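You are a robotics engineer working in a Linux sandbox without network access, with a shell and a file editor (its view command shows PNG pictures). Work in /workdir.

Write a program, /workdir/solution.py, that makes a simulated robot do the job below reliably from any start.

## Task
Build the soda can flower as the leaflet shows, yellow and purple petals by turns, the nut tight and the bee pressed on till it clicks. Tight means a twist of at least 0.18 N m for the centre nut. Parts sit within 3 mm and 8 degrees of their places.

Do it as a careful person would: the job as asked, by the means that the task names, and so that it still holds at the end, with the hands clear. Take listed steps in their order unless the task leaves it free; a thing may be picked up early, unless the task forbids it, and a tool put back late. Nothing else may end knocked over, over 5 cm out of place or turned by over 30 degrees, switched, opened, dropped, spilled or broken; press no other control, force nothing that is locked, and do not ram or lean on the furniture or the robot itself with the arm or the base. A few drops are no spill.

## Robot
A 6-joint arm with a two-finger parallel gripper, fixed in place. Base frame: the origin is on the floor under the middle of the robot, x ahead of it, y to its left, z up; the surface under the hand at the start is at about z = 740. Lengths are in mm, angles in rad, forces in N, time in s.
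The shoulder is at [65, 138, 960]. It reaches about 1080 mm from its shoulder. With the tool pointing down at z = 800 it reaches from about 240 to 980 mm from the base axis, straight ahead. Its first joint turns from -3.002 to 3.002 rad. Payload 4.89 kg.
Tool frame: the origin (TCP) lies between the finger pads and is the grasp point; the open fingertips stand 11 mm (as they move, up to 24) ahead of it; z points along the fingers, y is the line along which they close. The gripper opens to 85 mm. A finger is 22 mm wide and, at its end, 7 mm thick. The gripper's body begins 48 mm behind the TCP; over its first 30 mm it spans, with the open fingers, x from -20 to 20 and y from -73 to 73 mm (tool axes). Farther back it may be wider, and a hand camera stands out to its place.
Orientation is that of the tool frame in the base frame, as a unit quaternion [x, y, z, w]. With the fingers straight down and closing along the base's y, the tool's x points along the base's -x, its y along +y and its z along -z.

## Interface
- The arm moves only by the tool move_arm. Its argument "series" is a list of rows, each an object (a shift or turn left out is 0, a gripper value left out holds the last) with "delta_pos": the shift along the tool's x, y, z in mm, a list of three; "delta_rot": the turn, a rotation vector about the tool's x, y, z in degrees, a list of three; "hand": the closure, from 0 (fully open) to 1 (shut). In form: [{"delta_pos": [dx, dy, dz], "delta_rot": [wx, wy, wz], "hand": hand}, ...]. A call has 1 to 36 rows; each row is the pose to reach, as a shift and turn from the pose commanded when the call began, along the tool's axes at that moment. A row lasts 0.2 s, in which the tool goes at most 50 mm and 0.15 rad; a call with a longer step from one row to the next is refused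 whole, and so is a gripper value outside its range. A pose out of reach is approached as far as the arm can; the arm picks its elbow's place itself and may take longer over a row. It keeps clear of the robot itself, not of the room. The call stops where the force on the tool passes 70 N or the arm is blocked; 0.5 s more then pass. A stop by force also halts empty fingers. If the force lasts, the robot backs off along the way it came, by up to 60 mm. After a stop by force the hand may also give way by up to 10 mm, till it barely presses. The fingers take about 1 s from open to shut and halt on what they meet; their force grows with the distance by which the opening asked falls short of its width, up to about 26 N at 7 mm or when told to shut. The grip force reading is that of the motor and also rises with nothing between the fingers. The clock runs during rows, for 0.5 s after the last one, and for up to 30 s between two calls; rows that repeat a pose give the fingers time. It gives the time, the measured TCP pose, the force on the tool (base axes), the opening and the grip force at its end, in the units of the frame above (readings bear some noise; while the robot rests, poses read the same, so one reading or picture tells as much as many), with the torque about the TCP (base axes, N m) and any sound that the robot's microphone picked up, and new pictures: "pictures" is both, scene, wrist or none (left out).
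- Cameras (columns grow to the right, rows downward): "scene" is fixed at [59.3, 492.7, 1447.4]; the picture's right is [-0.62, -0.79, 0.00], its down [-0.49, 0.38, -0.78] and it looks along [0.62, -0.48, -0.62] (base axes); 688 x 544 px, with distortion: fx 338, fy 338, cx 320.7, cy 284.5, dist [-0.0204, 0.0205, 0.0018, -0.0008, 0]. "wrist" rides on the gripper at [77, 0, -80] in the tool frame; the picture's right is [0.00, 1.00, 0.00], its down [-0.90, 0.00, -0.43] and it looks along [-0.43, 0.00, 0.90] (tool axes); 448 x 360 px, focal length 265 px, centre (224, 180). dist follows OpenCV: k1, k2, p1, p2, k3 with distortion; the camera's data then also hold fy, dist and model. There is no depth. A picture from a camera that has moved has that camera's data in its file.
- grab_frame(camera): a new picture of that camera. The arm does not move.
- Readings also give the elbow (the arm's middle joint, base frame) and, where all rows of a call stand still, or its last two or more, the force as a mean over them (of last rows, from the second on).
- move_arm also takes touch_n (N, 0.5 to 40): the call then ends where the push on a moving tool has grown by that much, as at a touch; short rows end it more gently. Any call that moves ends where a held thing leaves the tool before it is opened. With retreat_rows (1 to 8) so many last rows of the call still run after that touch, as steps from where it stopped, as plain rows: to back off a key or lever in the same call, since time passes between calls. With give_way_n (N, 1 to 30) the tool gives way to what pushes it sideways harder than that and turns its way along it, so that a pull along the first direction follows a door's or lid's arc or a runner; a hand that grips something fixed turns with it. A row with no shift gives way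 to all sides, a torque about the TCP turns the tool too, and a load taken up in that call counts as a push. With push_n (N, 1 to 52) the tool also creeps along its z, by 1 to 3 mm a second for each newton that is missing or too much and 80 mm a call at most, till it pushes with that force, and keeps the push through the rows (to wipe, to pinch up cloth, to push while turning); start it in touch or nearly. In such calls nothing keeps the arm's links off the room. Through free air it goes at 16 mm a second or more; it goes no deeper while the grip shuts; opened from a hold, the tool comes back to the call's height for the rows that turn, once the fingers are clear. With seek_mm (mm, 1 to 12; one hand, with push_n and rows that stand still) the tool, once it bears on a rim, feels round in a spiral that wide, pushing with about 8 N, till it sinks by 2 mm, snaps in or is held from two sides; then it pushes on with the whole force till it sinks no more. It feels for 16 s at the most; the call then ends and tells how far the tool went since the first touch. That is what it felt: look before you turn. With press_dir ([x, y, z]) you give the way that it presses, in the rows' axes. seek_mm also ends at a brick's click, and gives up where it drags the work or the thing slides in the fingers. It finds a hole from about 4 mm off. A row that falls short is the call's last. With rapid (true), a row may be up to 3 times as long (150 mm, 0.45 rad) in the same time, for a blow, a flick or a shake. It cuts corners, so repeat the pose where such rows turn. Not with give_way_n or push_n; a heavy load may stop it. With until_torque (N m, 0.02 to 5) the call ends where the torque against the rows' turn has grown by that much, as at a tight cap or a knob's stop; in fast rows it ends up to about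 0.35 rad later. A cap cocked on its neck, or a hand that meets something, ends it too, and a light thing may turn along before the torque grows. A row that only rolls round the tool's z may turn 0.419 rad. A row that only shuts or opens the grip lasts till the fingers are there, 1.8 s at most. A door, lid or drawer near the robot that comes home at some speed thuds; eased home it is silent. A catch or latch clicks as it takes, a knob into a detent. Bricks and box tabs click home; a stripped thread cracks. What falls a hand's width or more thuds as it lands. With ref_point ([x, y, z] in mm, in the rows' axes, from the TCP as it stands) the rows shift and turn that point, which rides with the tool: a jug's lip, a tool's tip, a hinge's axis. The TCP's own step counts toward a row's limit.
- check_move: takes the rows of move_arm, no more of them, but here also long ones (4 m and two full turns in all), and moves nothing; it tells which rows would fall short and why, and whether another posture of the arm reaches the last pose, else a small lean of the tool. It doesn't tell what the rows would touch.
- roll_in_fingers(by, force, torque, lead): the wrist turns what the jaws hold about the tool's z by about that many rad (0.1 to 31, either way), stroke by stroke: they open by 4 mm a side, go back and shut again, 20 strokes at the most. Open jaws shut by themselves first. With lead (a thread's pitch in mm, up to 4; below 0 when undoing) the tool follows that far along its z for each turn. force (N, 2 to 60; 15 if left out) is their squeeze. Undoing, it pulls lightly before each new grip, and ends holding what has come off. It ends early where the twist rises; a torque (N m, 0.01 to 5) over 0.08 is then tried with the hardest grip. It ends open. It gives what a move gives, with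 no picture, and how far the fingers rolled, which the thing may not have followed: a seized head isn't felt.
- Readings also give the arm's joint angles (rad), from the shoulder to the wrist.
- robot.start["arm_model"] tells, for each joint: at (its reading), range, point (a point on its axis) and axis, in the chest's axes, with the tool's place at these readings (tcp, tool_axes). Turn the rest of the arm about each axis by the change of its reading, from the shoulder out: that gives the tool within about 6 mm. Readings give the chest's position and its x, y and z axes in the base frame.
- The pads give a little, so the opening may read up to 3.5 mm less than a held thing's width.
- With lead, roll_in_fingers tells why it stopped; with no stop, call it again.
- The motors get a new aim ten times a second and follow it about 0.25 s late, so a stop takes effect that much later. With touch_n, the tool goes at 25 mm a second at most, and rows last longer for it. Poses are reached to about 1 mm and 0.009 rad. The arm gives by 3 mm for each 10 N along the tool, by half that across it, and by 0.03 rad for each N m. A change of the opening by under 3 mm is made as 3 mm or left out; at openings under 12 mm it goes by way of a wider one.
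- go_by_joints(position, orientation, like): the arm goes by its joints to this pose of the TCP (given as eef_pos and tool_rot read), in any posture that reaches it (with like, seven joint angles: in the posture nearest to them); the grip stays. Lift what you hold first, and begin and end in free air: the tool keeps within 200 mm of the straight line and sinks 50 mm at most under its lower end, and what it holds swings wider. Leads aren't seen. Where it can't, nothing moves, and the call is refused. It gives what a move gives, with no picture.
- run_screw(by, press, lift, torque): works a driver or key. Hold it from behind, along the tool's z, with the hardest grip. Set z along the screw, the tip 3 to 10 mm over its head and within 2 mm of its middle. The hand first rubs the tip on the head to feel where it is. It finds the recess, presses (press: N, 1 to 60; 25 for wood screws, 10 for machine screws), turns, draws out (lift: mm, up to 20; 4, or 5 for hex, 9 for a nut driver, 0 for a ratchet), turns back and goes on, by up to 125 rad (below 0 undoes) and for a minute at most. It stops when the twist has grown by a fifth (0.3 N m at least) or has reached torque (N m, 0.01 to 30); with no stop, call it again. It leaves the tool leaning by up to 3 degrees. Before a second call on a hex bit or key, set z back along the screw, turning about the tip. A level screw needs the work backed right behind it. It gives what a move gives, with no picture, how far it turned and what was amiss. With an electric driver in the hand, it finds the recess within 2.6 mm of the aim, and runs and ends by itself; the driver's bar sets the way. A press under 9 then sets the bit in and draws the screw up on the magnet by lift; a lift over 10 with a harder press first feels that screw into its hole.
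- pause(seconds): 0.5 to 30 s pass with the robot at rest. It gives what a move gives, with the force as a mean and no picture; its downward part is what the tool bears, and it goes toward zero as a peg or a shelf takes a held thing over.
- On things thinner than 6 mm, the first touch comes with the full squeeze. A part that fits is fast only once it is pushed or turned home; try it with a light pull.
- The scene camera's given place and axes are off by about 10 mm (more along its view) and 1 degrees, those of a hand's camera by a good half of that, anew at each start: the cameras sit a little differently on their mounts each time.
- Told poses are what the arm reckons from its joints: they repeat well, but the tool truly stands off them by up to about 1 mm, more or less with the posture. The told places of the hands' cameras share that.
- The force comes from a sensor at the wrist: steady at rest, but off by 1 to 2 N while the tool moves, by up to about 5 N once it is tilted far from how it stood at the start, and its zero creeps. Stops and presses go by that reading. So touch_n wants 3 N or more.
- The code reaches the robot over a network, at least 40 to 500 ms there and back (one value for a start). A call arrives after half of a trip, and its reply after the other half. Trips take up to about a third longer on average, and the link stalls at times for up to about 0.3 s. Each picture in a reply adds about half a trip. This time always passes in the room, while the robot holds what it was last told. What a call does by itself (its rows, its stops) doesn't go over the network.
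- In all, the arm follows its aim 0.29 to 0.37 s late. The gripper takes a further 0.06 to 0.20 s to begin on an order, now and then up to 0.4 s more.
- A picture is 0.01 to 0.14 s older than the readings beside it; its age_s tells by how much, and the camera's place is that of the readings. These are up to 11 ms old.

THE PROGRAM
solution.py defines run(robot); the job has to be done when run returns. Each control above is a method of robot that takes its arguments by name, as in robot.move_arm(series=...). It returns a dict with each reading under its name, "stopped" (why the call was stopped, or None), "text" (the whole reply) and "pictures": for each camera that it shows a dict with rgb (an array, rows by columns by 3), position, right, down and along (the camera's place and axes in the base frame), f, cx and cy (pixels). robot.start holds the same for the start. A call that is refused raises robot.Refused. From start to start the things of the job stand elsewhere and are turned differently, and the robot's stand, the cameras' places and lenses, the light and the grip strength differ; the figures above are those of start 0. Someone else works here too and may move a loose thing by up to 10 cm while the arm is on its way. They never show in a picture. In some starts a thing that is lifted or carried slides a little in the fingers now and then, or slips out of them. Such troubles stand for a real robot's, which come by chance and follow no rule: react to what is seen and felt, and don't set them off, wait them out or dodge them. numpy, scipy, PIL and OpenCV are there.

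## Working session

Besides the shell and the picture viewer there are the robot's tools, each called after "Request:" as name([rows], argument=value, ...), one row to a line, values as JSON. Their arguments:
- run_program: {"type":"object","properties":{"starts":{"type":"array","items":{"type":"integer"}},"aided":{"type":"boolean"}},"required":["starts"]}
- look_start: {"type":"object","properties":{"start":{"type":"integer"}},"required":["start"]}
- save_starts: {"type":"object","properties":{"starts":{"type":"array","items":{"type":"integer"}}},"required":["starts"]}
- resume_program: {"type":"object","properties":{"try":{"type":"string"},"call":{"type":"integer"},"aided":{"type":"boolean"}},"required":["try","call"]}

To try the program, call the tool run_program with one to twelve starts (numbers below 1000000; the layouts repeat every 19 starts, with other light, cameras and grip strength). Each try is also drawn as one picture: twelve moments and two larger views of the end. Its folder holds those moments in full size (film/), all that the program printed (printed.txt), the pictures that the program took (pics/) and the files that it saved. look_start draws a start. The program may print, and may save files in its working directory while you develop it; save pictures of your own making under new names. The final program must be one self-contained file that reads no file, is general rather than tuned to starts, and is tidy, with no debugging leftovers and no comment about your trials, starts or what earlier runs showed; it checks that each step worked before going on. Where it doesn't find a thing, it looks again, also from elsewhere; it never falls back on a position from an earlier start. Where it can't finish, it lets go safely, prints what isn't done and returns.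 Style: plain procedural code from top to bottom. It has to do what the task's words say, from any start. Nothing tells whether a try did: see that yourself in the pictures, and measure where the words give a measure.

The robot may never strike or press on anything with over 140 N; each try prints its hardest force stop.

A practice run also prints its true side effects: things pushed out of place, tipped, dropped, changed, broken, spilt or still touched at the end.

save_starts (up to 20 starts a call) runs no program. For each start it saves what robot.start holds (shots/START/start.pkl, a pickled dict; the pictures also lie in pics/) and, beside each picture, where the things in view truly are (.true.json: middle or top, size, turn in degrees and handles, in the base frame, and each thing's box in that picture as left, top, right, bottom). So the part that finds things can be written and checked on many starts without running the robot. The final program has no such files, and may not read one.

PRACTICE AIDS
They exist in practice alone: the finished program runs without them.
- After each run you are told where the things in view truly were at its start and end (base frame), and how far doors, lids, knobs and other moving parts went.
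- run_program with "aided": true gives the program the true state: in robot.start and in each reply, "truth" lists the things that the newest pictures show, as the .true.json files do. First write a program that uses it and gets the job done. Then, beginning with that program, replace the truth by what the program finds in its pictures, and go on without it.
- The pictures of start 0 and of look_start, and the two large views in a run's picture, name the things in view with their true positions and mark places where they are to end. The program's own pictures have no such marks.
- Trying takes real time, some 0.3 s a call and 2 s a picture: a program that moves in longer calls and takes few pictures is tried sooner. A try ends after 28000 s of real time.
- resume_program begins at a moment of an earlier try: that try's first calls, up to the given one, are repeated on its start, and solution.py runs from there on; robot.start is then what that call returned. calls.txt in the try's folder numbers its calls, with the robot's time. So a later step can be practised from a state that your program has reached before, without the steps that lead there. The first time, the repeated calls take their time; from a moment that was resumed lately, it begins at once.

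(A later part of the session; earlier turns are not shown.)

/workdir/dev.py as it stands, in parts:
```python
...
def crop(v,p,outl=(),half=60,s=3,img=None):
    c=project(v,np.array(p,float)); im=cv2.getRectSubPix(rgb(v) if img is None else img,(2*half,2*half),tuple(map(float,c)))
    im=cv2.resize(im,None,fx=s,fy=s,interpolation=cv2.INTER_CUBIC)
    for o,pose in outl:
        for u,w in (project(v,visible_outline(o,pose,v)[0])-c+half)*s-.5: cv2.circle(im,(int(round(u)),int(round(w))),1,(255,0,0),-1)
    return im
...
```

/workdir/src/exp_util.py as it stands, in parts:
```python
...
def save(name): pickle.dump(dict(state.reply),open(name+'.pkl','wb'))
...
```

Request:
run_program(starts=[100,101,102,103,104,105,106,107,108,109,110,111])

```text
start 100: the program ran to its end; ended at 1488 s after 667 calls; force stops 0; side effects: none; picture: runs/075_start100/film.png
truly, at the start (base frame, mm): stem stand middle [746.0, -55.0, 837.0], turned 93.0 degrees; bamboo spacer middle [538.0, -312.0, 748.0], turned 129.0 degrees; collar with leaves middle [432.0, -147.0, 747.0], turned 39.0 degrees; bamboo spacer middle [726.0, -387.0, 748.0], turned -31.0 degrees; collar with leaves middle [784.0, -335.0, 747.0], turned -172.0 degrees; bamboo spacer middle [946.0, -362.0, 748.0], turned 66.0 degrees; five-pointed calyx middle [680.0, -479.0, 748.0], turned 170.0 degrees; slotted hub middle [732.0, -215.0, 753.0], turned -35.0 degrees; can bottom dome middle [569.0, -375.0, 748.0], turned 107.0 degrees; yellow petal middle [483.0, 320.0, 743.0], turned 180.0 degrees; yellow petal middle [388.0, 175.0, 743.0], turned -125.0 degrees; yellow petal middle [604.0, 205.0, 761.0], turned 0.0 degrees; yellow petal middle [604.0, 163.0, 761.0], turned 0.0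 degrees; yellow petal middle [538.0, 9.0, 743.0], turned -34.0 degrees; purple petal middle [640.0, 346.0, 736.0], turned 65.0 degrees; purple petal middle [780.0, 276.0, 761.0], turned 0.0 degrees
truly, at the end (base frame, mm): stem stand middle [746.0, -55.0, 837.0], turned 93.0 degrees; bamboo spacer middle [745.0, -55.0, 800.0], turned 145.0 degrees; collar with leaves middle [746.0, -55.0, 843.0], turned 1.0 degrees; bamboo spacer middle [745.0, -55.0, 828.0], turned 6.0 degrees; collar with leaves middle [746.0, -54.0, 815.0], turned -179.0 degrees; slotted hub middle [746.0, -54.0, 893.0], turned -36.0 degrees; can bottom dome middle [746.0, -54.0, 902.0], turned 134.0 degrees; yellow petal middle [770.0, 18.0, 894.0], turned 72.0 degrees; yellow petal middle [684.0, -99.0, 894.0], turned -144.0 degrees; yellow petal middle [821.0, -55.0, 896.0], turned 0.0 degrees; yellow petal middle [685.0, -10.0, 896.0], turned 144.0 degrees; yellow petal middle [769.0, -126.0, 896.0], turned -72.0 degrees; purple petal middle [723.0, 18.0, 894.0], turned 108.0 degrees; purple petal middle [807.0, -11.0, 896.0], turned 36.0 degrees; purple petal middle [671.0, -54.0, 896.0], turned 180.0 degrees; purple petal middle [807.0, -99.0, 896.0], turned -36.0 degrees
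The flower is built.

start 101: the program ran to its end; ended at 1435 s after 656 calls; force stops 0; side effects: none; picture: runs/075_start101/film.png
truly, at the start (base frame, mm): stem stand middle [648.0, -180.0, 837.0], turned 92.0 degrees; bamboo spacer middle [561.0, -431.0, 748.0], turned -9.0 degrees; collar with leaves middle [721.0, -337.0, 747.0], turned -89.0 degrees; bamboo spacer middle [427.0, -166.0, 748.0], turned -77.0 degrees; collar with leaves middle [856.0, -370.0, 747.0], turned -79.0 degrees; bamboo spacer middle [528.0, -159.0, 748.0], turned -115.0 degrees; five-pointed calyx middle [635.0, -533.0, 748.0], turned -90.0 degrees; slotted hub middle [552.0, -340.0, 753.0], turned -11.0 degrees; can bottom dome middle [436.0, -252.0, 748.0], turned -75.0 degrees; yellow petal middle [558.0, 257.0, 761.0], turned 1.0 degrees; yellow petal middle [559.0, 215.0, 761.0], turned 1.0 degrees; yellow petal middle [560.0, 173.0, 761.0], turned 1.0 degrees; yellow petal middle [575.0, -2.0, 743.0], turned 97.0 degrees; yellow petal middle [561.0, 89.0, 761.0], turned 1.0 degrees; purple petal middle [722.0, 270.0, 743.0], turned 173.0 degrees; purple petal middle [679.0, 197.0, 761.0], turned 0.0 degrees
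truly, at the end (base frame, mm): stem stand middle [648.0, -180.0, 837.0], turned 92.0 degrees; collar with leaves middle [648.0, -180.0, 815.0], turned 0.0 degrees; bamboo spacer middle [647.0, -179.0, 828.0], turned -50.0 degrees; collar with leaves middle [648.0, -180.0, 843.0], turned 164.0 degrees; bamboo spacer middle [648.0, -180.0, 800.0], turned -85.0 degrees; slotted hub middle [648.0, -180.0, 893.0], turned 22.0 degrees; can bottom dome middle [648.0, -179.0, 901.0], turned -52.0 degrees; yellow petal middle [600.0, -122.0, 896.0], turned 130.0 degrees; yellow petal middle [721.0, -198.0, 896.0], turned -14.0 degrees; yellow petal middle [578.0, -209.0, 896.0], turned -158.0 degrees; yellow petal middle [688.0, -115.0, 894.0], turned 58.0 degrees; yellow petal middle [654.0, -256.0, 894.0], turned -86.0 degrees; purple petal middle [574.0, -162.0, 894.0], turned 166.0 degrees; purple petal middle [697.0, -238.0, 896.0], turned -50.0 degrees; purple petal middle [608.0, -244.0, 896.0], turned -122.0 degrees; purple petal middle [718.0, -151.0, 896.0], turned 22.0 degrees
Setback: no yellow is in sight
The flower is built.

start 102: the program ran to its end; ended at 3069 s after 1254 calls; force stops 0; side effects: none; picture: runs/075_start102/film.png
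truly, at the start (base frame, mm): stem stand middle [663.0, -136.0, 837.0], turned -109.0 degrees; bamboo spacer middle [379.0, -249.0, 748.0], turned -44.0 degrees; collar with leaves middle [762.0, -383.0, 747.0], turned -90.0 degrees; bamboo spacer middle [852.0, -521.0, 748.0], turned 45.0 degrees; collar with leaves middle [852.0, -413.0, 747.0], turned -48.0 degrees; bamboo spacer middle [669.0, -612.0, 748.0], turned -122.0 degrees; five-pointed calyx middle [689.0, -536.0, 748.0], turned -73.0 degrees; slotted hub middle [628.0, -386.0, 753.0], turned -95.0 degrees; can bottom dome middle [593.0, -283.0, 748.0], turned 84.0 degrees; yellow petal middle [623.0, 211.0, 761.0], turned -5.0 degrees; yellow petal middle [619.0, 169.0, 761.0], turned -5.0 degrees; yellow petal middle [480.0, 155.0, 743.0], turned 151.0 degrees; yellow petal middle [611.0, 86.0, 761.0], turned -5.0 degrees; yellow petal middle [607.0, 44.0, 761.0], turned -5.0 degrees; purple petal middle [740.0, 212.0, 758.0], turned 146.0 degrees; purple petal middle [760.0, 158.0, 761.0], turned -3.0 degrees
truly, at the end (base frame, mm): stem stand middle [663.0, -136.0, 837.0], turned -109.0 degrees; bamboo spacer middle [662.0, -135.0, 800.0], turned -5.0 degrees; collar with leaves middle [662.0, -135.0, 815.0], turned 1.0 degrees; collar with leaves middle [663.0, -136.0, 843.0], turned -14.0 degrees; bamboo spacer middle [662.0, -135.0, 828.0], turned -89.0 degrees; slotted hub middle [663.0, -136.0, 893.0], turned -80.0 degrees; can bottom dome middle [662.0, -136.0, 901.0], turned 72.0 degrees; yellow petal middle [717.0, -188.0, 896.0], turned -44.0 degrees; yellow petal middle [630.0, -204.0, 894.0], turned -116.0 degrees; yellow petal middle [649.0, -61.0, 896.0], turned 100.0 degrees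; yellow petal middle [587.0, -126.0, 894.0], turned 172.0 degrees; yellow petal middle [729.0, -100.0, 896.0], turned 28.0 degrees; purple petal middle [596.0, -171.0, 894.0], turned -152.0 degrees; purple petal middle [695.0, -68.0, 896.0], turned 64.0 degrees; purple petal middle [676.0, -210.0, 896.0], turned -80.0 degrees; purple petal middle [608.0, -83.0, 894.0], turned 136.0 degrees
Setback: the purple slipped out of the fingers
Setback: the arm found no way through
Setback: the overturned petal slipped out of the fingers
Setback: the purple petal did not go into its slot
Setback: no yellow is in sight
Setback: the yellow petal did not go into its slot
Setback: the yellow slipped out of the fingers
The flower is built.

start 103: the program ran to its end; ended at 1457 s after 655 calls; force stops 0; side effects: none; picture: runs/075_start103/film.png
truly, at the start (base frame, mm): stem stand middle [657.0, -151.0, 837.0], turned 91.0 degrees; bamboo spacer middle [450.0, -165.0, 748.0], turned 148.0 degrees; collar with leaves middle [792.0, -527.0, 747.0], turned -162.0 degrees; bamboo spacer middle [500.0, -326.0, 748.0], turned -83.0 degrees; collar with leaves middle [839.0, -412.0, 747.0], turned 0.0 degrees; bamboo spacer middle [377.0, -300.0, 748.0], turned 44.0 degrees; five-pointed calyx middle [563.0, -501.0, 748.0], turned -82.0 degrees; slotted hub middle [597.0, -332.0, 753.0], turned -101.0 degrees; can bottom dome middle [408.0, -79.0, 748.0], turned 156.0 degrees; yellow petal middle [376.0, 196.0, 743.0], turned 142.0 degrees; yellow petal middle [554.0, 197.0, 761.0], turned 0.0 degrees; yellow petal middle [457.0, 203.0, 743.0], turned 91.0 degrees; yellow petal middle [554.0, 113.0, 761.0], turned 0.0 degrees; yellow petal middle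 [447.0, 35.0, 743.0], turned -62.0 degrees; purple petal middle [663.0, 230.0, 761.0], turned 0.0 degrees; purple petal middle [663.0, 188.0, 761.0], turned 0.0 degrees
truly, at the end (base frame, mm): stem stand middle [657.0, -151.0, 837.0], turned 91.0 degrees; bamboo spacer middle [656.0, -151.0, 800.0], turned 173.0 degrees; collar with leaves middle [657.0, -150.0, 843.0], turned 171.0 degrees; bamboo spacer middle [656.0, -151.0, 828.0], turned -37.0 degrees; collar with leaves middle [657.0, -152.0, 815.0], turned -9.0 degrees; slotted hub middle [656.0, -151.0, 893.0], turned -83.0 degrees; can bottom dome middle [656.0, -151.0, 902.0], turned 172.0 degrees; yellow petal middle [582.0, -137.0, 894.0], turned 169.0 degrees; yellow petal middle [708.0, -206.0, 896.0], turned -47.0 degrees; yellow petal middle [725.0, -119.0, 896.0], turned 25.0 degrees; yellow petal middle [647.0, -76.0, 894.0], turned 97.0 degrees; yellow petal middle [620.0, -217.0, 896.0], turned -119.0 degrees; purple petal middle [693.0, -84.0, 894.0], turned 61.0 degrees; purple petal middle [588.0, -183.0, 896.0], turned -155.0 degrees; purple petal middle [666.0, -226.0, 896.0], turned -83.0 degrees; purple petal middle [604.0, -96.0, 894.0], turned 133.0 degrees
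The flower is built.

start 104: the program ran to its end; ended at 2139 s after 847 calls; force stops 0; side effects: none; picture: runs/075_start104/film.png
truly, at the start (base frame, mm): stem stand middle [591.0, -205.0, 837.0], turned -31.0 degrees; bamboo spacer middle [431.0, -93.0, 748.0], turned 140.0 degrees; collar with leaves middle [635.0, -538.0, 747.0], turned 92.0 degrees; bamboo spacer middle [683.0, -450.0, 748.0], turned 3.0 degrees; collar with leaves middle [867.0, -348.0, 747.0], turned -86.0 degrees; bamboo spacer middle [734.0, -286.0, 748.0], turned -168.0 degrees; five-pointed calyx middle [830.0, -490.0, 748.0], turned 101.0 degrees; slotted hub middle [594.0, -372.0, 753.0], turned -92.0 degrees; can bottom dome middle [545.0, -526.0, 748.0], turned 78.0 degrees; yellow petal middle [537.0, 210.0, 754.0], turned -94.0 degrees; yellow petal middle [367.0, 153.0, 743.0], turned 84.0 degrees; yellow petal middle [554.0, 105.0, 761.0], turned 0.0 degrees; yellow petal middle [417.0, 41.0, 743.0], turned -47.0 degrees; yellow petal middle [554.0, 21.0, 761.0], turned 0.0 degrees; purple petal middle [672.0, 202.0, 761.0], turned -3.0 degrees; purple petal middle [670.0, 160.0, 761.0], turned -3.0 degrees
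truly, at the end (base frame, mm): stem stand middle [590.0, -205.0, 837.0], turned -44.0 degrees; collar with leaves middle [590.0, -205.0, 815.0], turned 162.0 degrees; bamboo spacer middle [590.0, -204.0, 800.0], turned -179.0 degrees; slotted hub middle [590.0, -205.0, 893.0], turned -102.0 degrees; can bottom dome middle [590.0, -204.0, 902.0], turned 94.0 degrees; yellow petal middle [534.0, -256.0, 894.0], turned -138.0 degrees; yellow petal middle [606.0, -131.0, 896.0], turned 78.0 degrees; yellow petal middle [525.0, -167.0, 896.0], turned 150.0 degrees; yellow petal middle [621.0, -275.0, 894.0], turned -66.0 degrees; yellow petal middle [666.0, -197.0, 894.0], turned 6.0 degrees; purple petal middle [647.0, -154.0, 894.0], turned 42.0 degrees; purple petal middle [515.0, -214.0, 896.0], turned -174.0 degrees; purple petal middle [575.0, -280.0, 894.0], turned -102.0 degrees; purple petal middle [559.0, -136.0, 894.0], turned 114.0 degrees; purple petal middle [656.0, -243.0, 896.0], turned -30.0 degrees; centre nut middle [590.0, -205.0, 915.0], turned 53.0 degrees
Setback: the spacer slipped out of the fingers
Setback: the calyx slipped out of the fingers
Setback: no purple is in sight
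The flower is built.

start 105: the program ran to its end; ended at 1486 s after 668 calls; force stops 0; side effects: none; picture: runs/075_start105/film.png
truly, at the start (base frame, mm): stem stand middle [855.0, -119.0, 837.0], turned 174.0 degrees; bamboo spacer middle [763.0, 23.0, 748.0], turned -35.0 degrees; collar with leaves middle [708.0, -49.0, 747.0], turned 93.0 degrees; collar with leaves middle [903.0, -405.0, 747.0], turned -92.0 degrees; bamboo spacer middle [498.0, -480.0, 748.0], turned 149.0 degrees; five-pointed calyx middle [711.0, -201.0, 748.0], turned -19.0 degrees; slotted hub middle [701.0, -328.0, 753.0], turned -102.0 degrees; can bottom dome middle [776.0, -570.0, 748.0], turned 11.0 degrees; yellow petal middle [704.0, 228.0, 761.0], turned 2.0 degrees; yellow petal middle [706.0, 186.0, 761.0], turned 2.0 degrees; yellow petal middle [573.0, 174.0, 743.0], turned 56.0 degrees; yellow petal middle [708.0, 102.0, 761.0], turned 2.0 degrees; yellow petal middle [587.0, -10.0, 743.0], turned 126.0 degrees; purple petal middle [876.0, 233.0, 761.0], turned -20.0 degrees; purple petal middle [861.0, 194.0, 761.0], turned -20.0 degrees; purple petal middle [847.0, 154.0, 761.0], turned -20.0 degrees
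truly, at the end (base frame, mm): stem stand middle [855.0, -119.0, 837.0], turned 174.0 degrees; collar with leaves middle [855.0, -119.0, 815.0], turned -173.0 degrees; collar with leaves middle [855.0, -118.0, 843.0], turned 0.0 degrees; slotted hub middle [855.0, -118.0, 893.0], turned -71.0 degrees; can bottom dome middle [855.0, -119.0, 902.0], turned 38.0 degrees; yellow petal middle [916.0, -73.0, 896.0], turned 37.0 degrees; yellow petal middle [833.0, -190.0, 896.0], turned -107.0 degrees; yellow petal middle [780.0, -120.0, 896.0], turned -179.0 degrees; yellow petal middle [917.0, -162.0, 896.0], turned -35.0 degrees; yellow petal middle [831.0, -46.0, 894.0], turned 109.0 degrees; purple petal middle [795.0, -164.0, 896.0], turned -143.0 degrees; purple petal middle [931.0, -117.0, 896.0], turned 1.0 degrees; purple petal middle [793.0, -74.0, 894.0], turned 145.0 degrees; purple petal middle [879.0, -190.0, 896.0], turned -71.0 degrees; purple petal middle [878.0, -46.0, 896.0], turned 73.0 degrees; centre nut middle [855.0, -119.0, 915.0], turned 74.0 degrees
The flower is built.

start 106: the program ran to its end; ended at 1760 s after 743 calls; force stops 0; side effects: none; picture: runs/075_start106/film.png
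truly, at the start (base frame, mm): stem stand middle [476.0, -98.0, 837.0], turned -86.0 degrees; bamboo spacer middle [523.0, -305.0, 748.0], turned 121.0 degrees; collar with leaves middle [751.0, -436.0, 747.0], turned 118.0 degrees; bamboo spacer middle [504.0, -420.0, 748.0], turned 87.0 degrees; collar with leaves middle [669.0, -110.0, 747.0], turned 94.0 degrees; bamboo spacer middle [603.0, -252.0, 748.0], turned -10.0 degrees; five-pointed calyx middle [708.0, -564.0, 748.0], turned -95.0 degrees; slotted hub middle [374.0, -452.0, 753.0], turned -83.0 degrees; can bottom dome middle [718.0, -254.0, 748.0], turned 142.0 degrees; yellow petal middle [529.0, 250.0, 743.0], turned -170.0 degrees; yellow petal middle [580.0, 141.0, 761.0], turned -15.0 degrees; yellow petal middle [569.0, 100.0, 761.0], turned -15.0 degrees; yellow petal middle [371.0, 145.0, 743.0], turned 51.0 degrees; yellow petal middle [546.0, 19.0, 761.0], turned -15.0 degrees; purple petal middle [690.0, 266.0, 754.0], turned 180.0 degrees; purple petal middle [706.0, 204.0, 761.0], turned 6.0 degrees
truly, at the end (base frame, mm): stem stand middle [476.0, -98.0, 837.0], turned -88.0 degrees; bamboo spacer middle [476.0, -98.0, 828.0], turned 126.0 degrees; collar with leaves middle [476.0, -97.0, 815.0], turned 165.0 degrees; bamboo spacer middle [475.0, -98.0, 800.0], turned -14.0 degrees; slotted hub middle [475.0, -98.0, 893.0], turned -50.0 degrees; can bottom dome middle [475.0, -98.0, 902.0], turned 138.0 degrees; yellow petal middle [405.0, -127.0, 894.0], turned -158.0 degrees; yellow petal middle [481.0, -174.0, 894.0], turned -86.0 degrees; yellow petal middle [427.0, -40.0, 896.0], turned 130.0 degrees; yellow petal middle [515.0, -34.0, 896.0], turned 58.0 degrees; yellow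 petal middle [549.0, -116.0, 894.0], turned -14.0 degrees; purple petal middle [470.0, -22.0, 894.0], turned 94.0 degrees; purple petal middle [436.0, -162.0, 896.0], turned -122.0 degrees; purple petal middle [524.0, -156.0, 896.0], turned -50.0 degrees; purple petal middle [401.0, -80.0, 894.0], turned 166.0 degrees; purple petal middle [545.0, -70.0, 896.0], turned 22.0 degrees
Setback: the hub is not where it was
The flower is built.

start 107: the program ran to its end; ended at 3245 s after 1337 calls; force stops 0; side effects: none; picture: runs/075_start107/film.png
truly, at the start (base frame, mm): stem stand middle [725.0, 13.0, 837.0], turned 23.0 degrees; bamboo spacer middle [645.0, -253.0, 748.0], turned -40.0 degrees; collar with leaves middle [776.0, -326.0, 747.0], turned 88.0 degrees; bamboo spacer middle [821.0, -152.0, 748.0], turned 17.0 degrees; collar with leaves middle [964.0, -188.0, 747.0], turned 65.0 degrees; bamboo spacer middle [554.0, -182.0, 748.0], turned -169.0 degrees; five-pointed calyx middle [473.0, -121.0, 748.0], turned -79.0 degrees; slotted hub middle [667.0, -162.0, 753.0], turned -175.0 degrees; can bottom dome middle [890.0, -345.0, 748.0], turned 157.0 degrees; yellow petal middle [647.0, 408.0, 761.0], turned -9.0 degrees; yellow petal middle [640.0, 367.0, 761.0], turned -9.0 degrees; yellow petal middle [633.0, 325.0, 761.0], turned -9.0 degrees; yellow petal middle [627.0, 284.0, 761.0], turned -9.0 degrees; yellow petal middle [507.0, 116.0, 743.0], turned 114.0 degrees; purple petal middle [795.0, 378.0, 761.0], turned 1.0 degrees; purple petal middle [796.0, 336.0, 761.0], turned 1.0 degrees
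truly, at the end (base frame, mm): stem stand middle [725.0, 13.0, 837.0], turned 22.0 degrees; collar with leaves middle [725.0, 14.0, 815.0], turned -171.0 degrees; bamboo spacer middle [725.0, 13.0, 800.0], turned 58.0 degrees; collar with leaves middle [725.0, 14.0, 843.0], turned 7.0 degrees; slotted hub middle [725.0, 13.0, 893.0], turned -179.0 degrees; can bottom dome middle [725.0, 14.0, 901.0], turned -174.0 degrees; yellow petal middle [665.0, -32.0, 896.0], turned -143.0 degrees; yellow petal middle [802.0, 14.0, 894.0], turned 1.0 degrees; yellow petal middle [663.0, 57.0, 894.0], turned 145.0 degrees; yellow petal middle [749.0, -59.0, 894.0], turned -71.0 degrees; yellow petal middle [748.0, 85.0, 896.0], turned 73.0 degrees; purple petal middle [787.0, -30.0, 896.0], turned -35.0 degrees; purple petal middle [786.0, 59.0, 896.0], turned 37.0 degrees; purple petal middle [649.0, 12.0, 894.0], turned -179.0 degrees; purple petal middle [703.0, -59.0, 894.0], turned -107.0 degrees; purple petal middle [701.0, 85.0, 894.0], turned 109.0 degrees
Setback: the fingers met something at the spacer
Setback: the hub slipped out of the fingers
Setback: no yellow is in sight
Setback: no yellow is in sight
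Setback: no yellow is in sight
The flower is built.

start 108: the program ran to its end; ended at 1680 s after 701 calls; force stops 0; side effects: none; picture: runs/075_start108/film.png
truly, at the start (base frame, mm): stem stand middle [593.0, -90.0, 837.0], turned -91.0 degrees; bamboo spacer middle [519.0, -244.0, 748.0], turned 126.0 degrees; collar with leaves middle [791.0, -408.0, 747.0], turned 34.0 degrees; bamboo spacer middle [735.0, -298.0, 748.0], turned -164.0 degrees; collar with leaves middle [725.0, -112.0, 747.0], turned 73.0 degrees; bamboo spacer middle [626.0, -188.0, 748.0], turned 58.0 degrees; five-pointed calyx middle [351.0, -252.0, 748.0], turned -98.0 degrees; slotted hub middle [609.0, -270.0, 753.0], turned -90.0 degrees; can bottom dome middle [570.0, -398.0, 748.0], turned -125.0 degrees; yellow petal middle [452.0, 268.0, 743.0], turned -115.0 degrees; yellow petal middle [564.0, 264.0, 761.0], turned 5.0 degrees; yellow petal middle [567.0, 222.0, 761.0], turned 5.0 degrees; yellow petal middle [571.0, 181.0, 761.0], turned 5.0 degrees; yellow petal middle [360.0, 7.0, 743.0], turned -14.0 degrees; purple petal middle [829.0, 294.0, 743.0], turned -4.0 degrees; purple petal middle [714.0, 195.0, 761.0], turned -13.0 degrees
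truly, at the end (base frame, mm): stem stand middle [593.0, -90.0, 837.0], turned -91.0 degrees; bamboo spacer middle [593.0, -90.0, 828.0], turned 138.0 degrees; collar with leaves middle [593.0, -90.0, 843.0], turned -8.0 degrees; collar with leaves middle [593.0, -91.0, 815.0], turned 164.0 degrees; bamboo spacer middle [593.0, -90.0, 800.0], turned 79.0 degrees; slotted hub middle [593.0, -90.0, 893.0], turned -78.0 degrees; can bottom dome middle [593.0, -90.0, 902.0], turned -102.0 degrees; yellow petal middle [563.0, -160.0, 894.0], turned -114.0 degrees; yellow petal middle [577.0, -16.0, 896.0], turned 102.0 degrees; yellow petal middle [650.0, -141.0, 894.0], turned -42.0 degrees; yellow petal middle [517.0, -83.0, 894.0], turned 174.0 degrees; yellow petal middle [659.0, -51.0, 894.0], turned 30.0 degrees; purple petal middle [624.0, -20.0, 894.0], turned 66.0 degrees; purple petal middle [528.0, -128.0, 896.0], turned -150.0 degrees; purple petal middle [537.0, -40.0, 896.0], turned 138.0 degrees; purple petal middle [609.0, -164.0, 894.0], turned -78.0 degrees
Setback: the purple slipped out of the fingers
The flower is built.

start 109: the program ran to its end; ended at 2128 s after 820 calls; force stops 0; side effects: none; picture: runs/075_start109/film.png
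truly, at the start (base frame, mm): stem stand middle [645.0, -33.0, 837.0], turned -100.0 degrees; bamboo spacer middle [531.0, -20.0, 748.0], turned 2.0 degrees; collar with leaves middle [739.0, -202.0, 747.0], turned -101.0 degrees; bamboo spacer middle [519.0, 76.0, 748.0], turned 90.0 degrees; collar with leaves middle [945.0, -281.0, 747.0], turned 129.0 degrees; bamboo spacer middle [667.0, -135.0, 748.0], turned 79.0 degrees; five-pointed calyx middle [714.0, -358.0, 748.0], turned 128.0 degrees; slotted hub middle [618.0, -219.0, 753.0], turned -177.0 degrees; can bottom dome middle [586.0, -387.0, 748.0], turned -149.0 degrees; yellow petal middle [588.0, 363.0, 754.0], turned -49.0 degrees; yellow petal middle [604.0, 297.0, 761.0], turned 0.0 degrees; yellow petal middle [423.0, 145.0, 743.0], turned 174.0 degrees; yellow petal middle [543.0, 185.0, 752.0], turned -28.0 degrees; yellow petal middle [634.0, 93.0, 743.0], turned -107.0 degrees; purple petal middle [729.0, 339.0, 761.0], turned 0.0 degrees; purple petal middle [729.0, 297.0, 761.0], turned 0.0 degrees
truly, at the end (base frame, mm): stem stand middle [645.0, -33.0, 837.0], turned -100.0 degrees; bamboo spacer middle [645.0, -33.0, 800.0], turned 15.0 degrees; collar with leaves middle [646.0, -33.0, 815.0], turned 2.0 degrees; collar with leaves middle [645.0, -33.0, 843.0], turned -178.0 degrees; bamboo spacer middle [646.0, -33.0, 828.0], turned 98.0 degrees; slotted hub middle [645.0, -33.0, 893.0], turned -143.0 degrees; can bottom dome middle [646.0, -32.0, 901.0], turned -127.0 degrees; yellow petal middle [705.0, 13.0, 896.0], turned 37.0 degrees; yellow petal middle [623.0, -105.0, 896.0], turned -107.0 degrees; yellow petal middle [620.0, 39.0, 894.0], turned 109.0 degrees; yellow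 petal middle [708.0, -76.0, 894.0], turned -35.0 degrees; yellow petal middle [569.0, -34.0, 894.0], turned -179.0 degrees; purple petal middle [667.0, 39.0, 896.0], turned 73.0 degrees; purple petal middle [585.0, -78.0, 896.0], turned -143.0 degrees; purple petal middle [721.0, -32.0, 896.0], turned 1.0 degrees; purple petal middle [583.0, 10.0, 896.0], turned 145.0 degrees
Setback: the yellow petal did not go into its slot
Setback: no yellow is in sight
Setback: no purple is in sight
The flower is built.

start 110: the program ran to its end; ended at 1667 s after 671 calls; force stops 0; side effects: none; picture: runs/075_start110/film.png
truly, at the start (base frame, mm): stem stand middle [769.0, -92.0, 837.0], turned 162.0 degrees; bamboo spacer middle [563.0, -533.0, 748.0], turned -121.0 degrees; collar with leaves middle [604.0, -272.0, 747.0], turned -85.0 degrees; bamboo spacer middle [654.0, -349.0, 748.0], turned 44.0 degrees; collar with leaves middle [813.0, -237.0, 747.0], turned 178.0 degrees; bamboo spacer middle [571.0, -64.0, 748.0], turned 6.0 degrees; five-pointed calyx middle [796.0, -488.0, 748.0], turned -148.0 degrees; slotted hub middle [742.0, -333.0, 753.0], turned -97.0 degrees; can bottom dome middle [410.0, -308.0, 748.0], turned 30.0 degrees; yellow petal middle [446.0, 120.0, 743.0], turned 18.0 degrees; yellow petal middle [654.0, 197.0, 761.0], turned 0.0 degrees; yellow petal middle [654.0, 155.0, 761.0], turned 0.0 degrees; yellow petal middle [654.0, 113.0, 761.0], turned 0.0 degrees; yellow petal middle [654.0, 71.0, 761.0], turned 0.0 degrees; purple petal middle [799.0, 225.0, 761.0], turned -13.0 degrees; purple petal middle [790.0, 184.0, 761.0], turned -13.0 degrees
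truly, at the end (base frame, mm): stem stand middle [769.0, -92.0, 837.0], turned 162.0 degrees; collar with leaves middle [769.0, -93.0, 842.0], turned -4.0 degrees; collar with leaves middle [769.0, -91.0, 815.0], turned 180.0 degrees; slotted hub middle [769.0, -92.0, 893.0], turned -75.0 degrees; can bottom dome middle [769.0, -92.0, 901.0], turned 66.0 degrees; yellow petal middle [749.0, -20.0, 895.0], turned 105.0 degrees; yellow petal middle [742.0, -163.0, 896.0], turned -111.0 degrees; yellow petal middle [828.0, -140.0, 894.0], turned -39.0 degrees; yellow petal middle [693.0, -89.0, 894.0], turned 177.0 degrees; yellow petal middle [832.0, -51.0, 895.0], turned 33.0 degrees; purple petal middle [845.0, -96.0, 895.0], turned -3.0 degrees; purple petal middle [705.0, -134.0, 894.0], turned -147.0 degrees; purple petal middle [789.0, -165.0, 896.0], turned -75.0 degrees; purple petal middle [796.0, -21.0, 894.0], turned 69.0 degrees; purple petal middle [711.0, -45.0, 896.0], turned 141.0 degrees; centre nut middle [769.0, -92.0, 915.0], turned -79.0 degrees
Setback: no purple is in sight
The flower is built.

start 111: the program ran to its end; ended at 1908 s after 757 calls; force stops 0; side effects: none; picture: runs/075_start111/film.png
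truly, at the start (base frame, mm): stem stand middle [619.0, -229.0, 837.0], turned -86.0 degrees; bamboo spacer middle [468.0, -155.0, 748.0], turned 30.0 degrees; collar with leaves middle [924.0, -341.0, 747.0], turned -113.0 degrees; bamboo spacer middle [697.0, -491.0, 748.0], turned 121.0 degrees; collar with leaves middle [769.0, -311.0, 747.0], turned -89.0 degrees; bamboo spacer middle [762.0, -210.0, 748.0], turned -1.0 degrees; five-pointed calyx middle [808.0, -503.0, 748.0], turned 121.0 degrees; slotted hub middle [664.0, -393.0, 753.0], turned 168.0 degrees; can bottom dome middle [521.0, -510.0, 748.0], turned 128.0 degrees; yellow petal middle [608.0, 189.0, 761.0], turned 0.0 degrees; yellow petal middle [607.0, 147.0, 761.0], turned 0.0 degrees; yellow petal middle [452.0, 149.0, 743.0], turned 59.0 degrees; yellow petal middle [607.0, 63.0, 761.0], turned 0.0 degrees; yellow petal middle [442.0, -8.0, 743.0], turned 151.0 degrees; purple petal middle [728.0, 156.0, 761.0], turned -1.0 degrees; purple petal middle [728.0, 114.0, 761.0], turned -1.0 degrees
truly, at the end (base frame, mm): stem stand middle [618.0, -229.0, 837.0], turned -86.0 degrees; bamboo spacer middle [618.0, -228.0, 828.0], turned 32.0 degrees; collar with leaves middle [618.0, -229.0, 843.0], turned 136.0 degrees; collar with leaves middle [618.0, -228.0, 815.0], turned -22.0 degrees; bamboo spacer middle [618.0, -229.0, 800.0], turned -6.0 degrees; slotted hub middle [618.0, -228.0, 893.0], turned 154.0 degrees; can bottom dome middle [618.0, -228.0, 902.0], turned 152.0 degrees; yellow petal middle [565.0, -283.0, 894.0], turned -134.0 degrees; yellow petal middle [654.0, -295.0, 894.0], turned -62.0 degrees; yellow petal middle [550.0, -194.0, 894.0], turned 154.0 degrees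; yellow petal middle [693.0, -215.0, 894.0], turned 10.0 degrees; yellow petal middle [629.0, -153.0, 896.0], turned 82.0 degrees; purple petal middle [544.0, -241.0, 896.0], turned -170.0 degrees; purple petal middle [686.0, -261.0, 896.0], turned -26.0 degrees; purple petal middle [582.0, -161.0, 894.0], turned 118.0 degrees; purple petal middle [608.0, -303.0, 896.0], turned -98.0 degrees
Setback: the yellow slipped out of the fingers
The flower is built.
```

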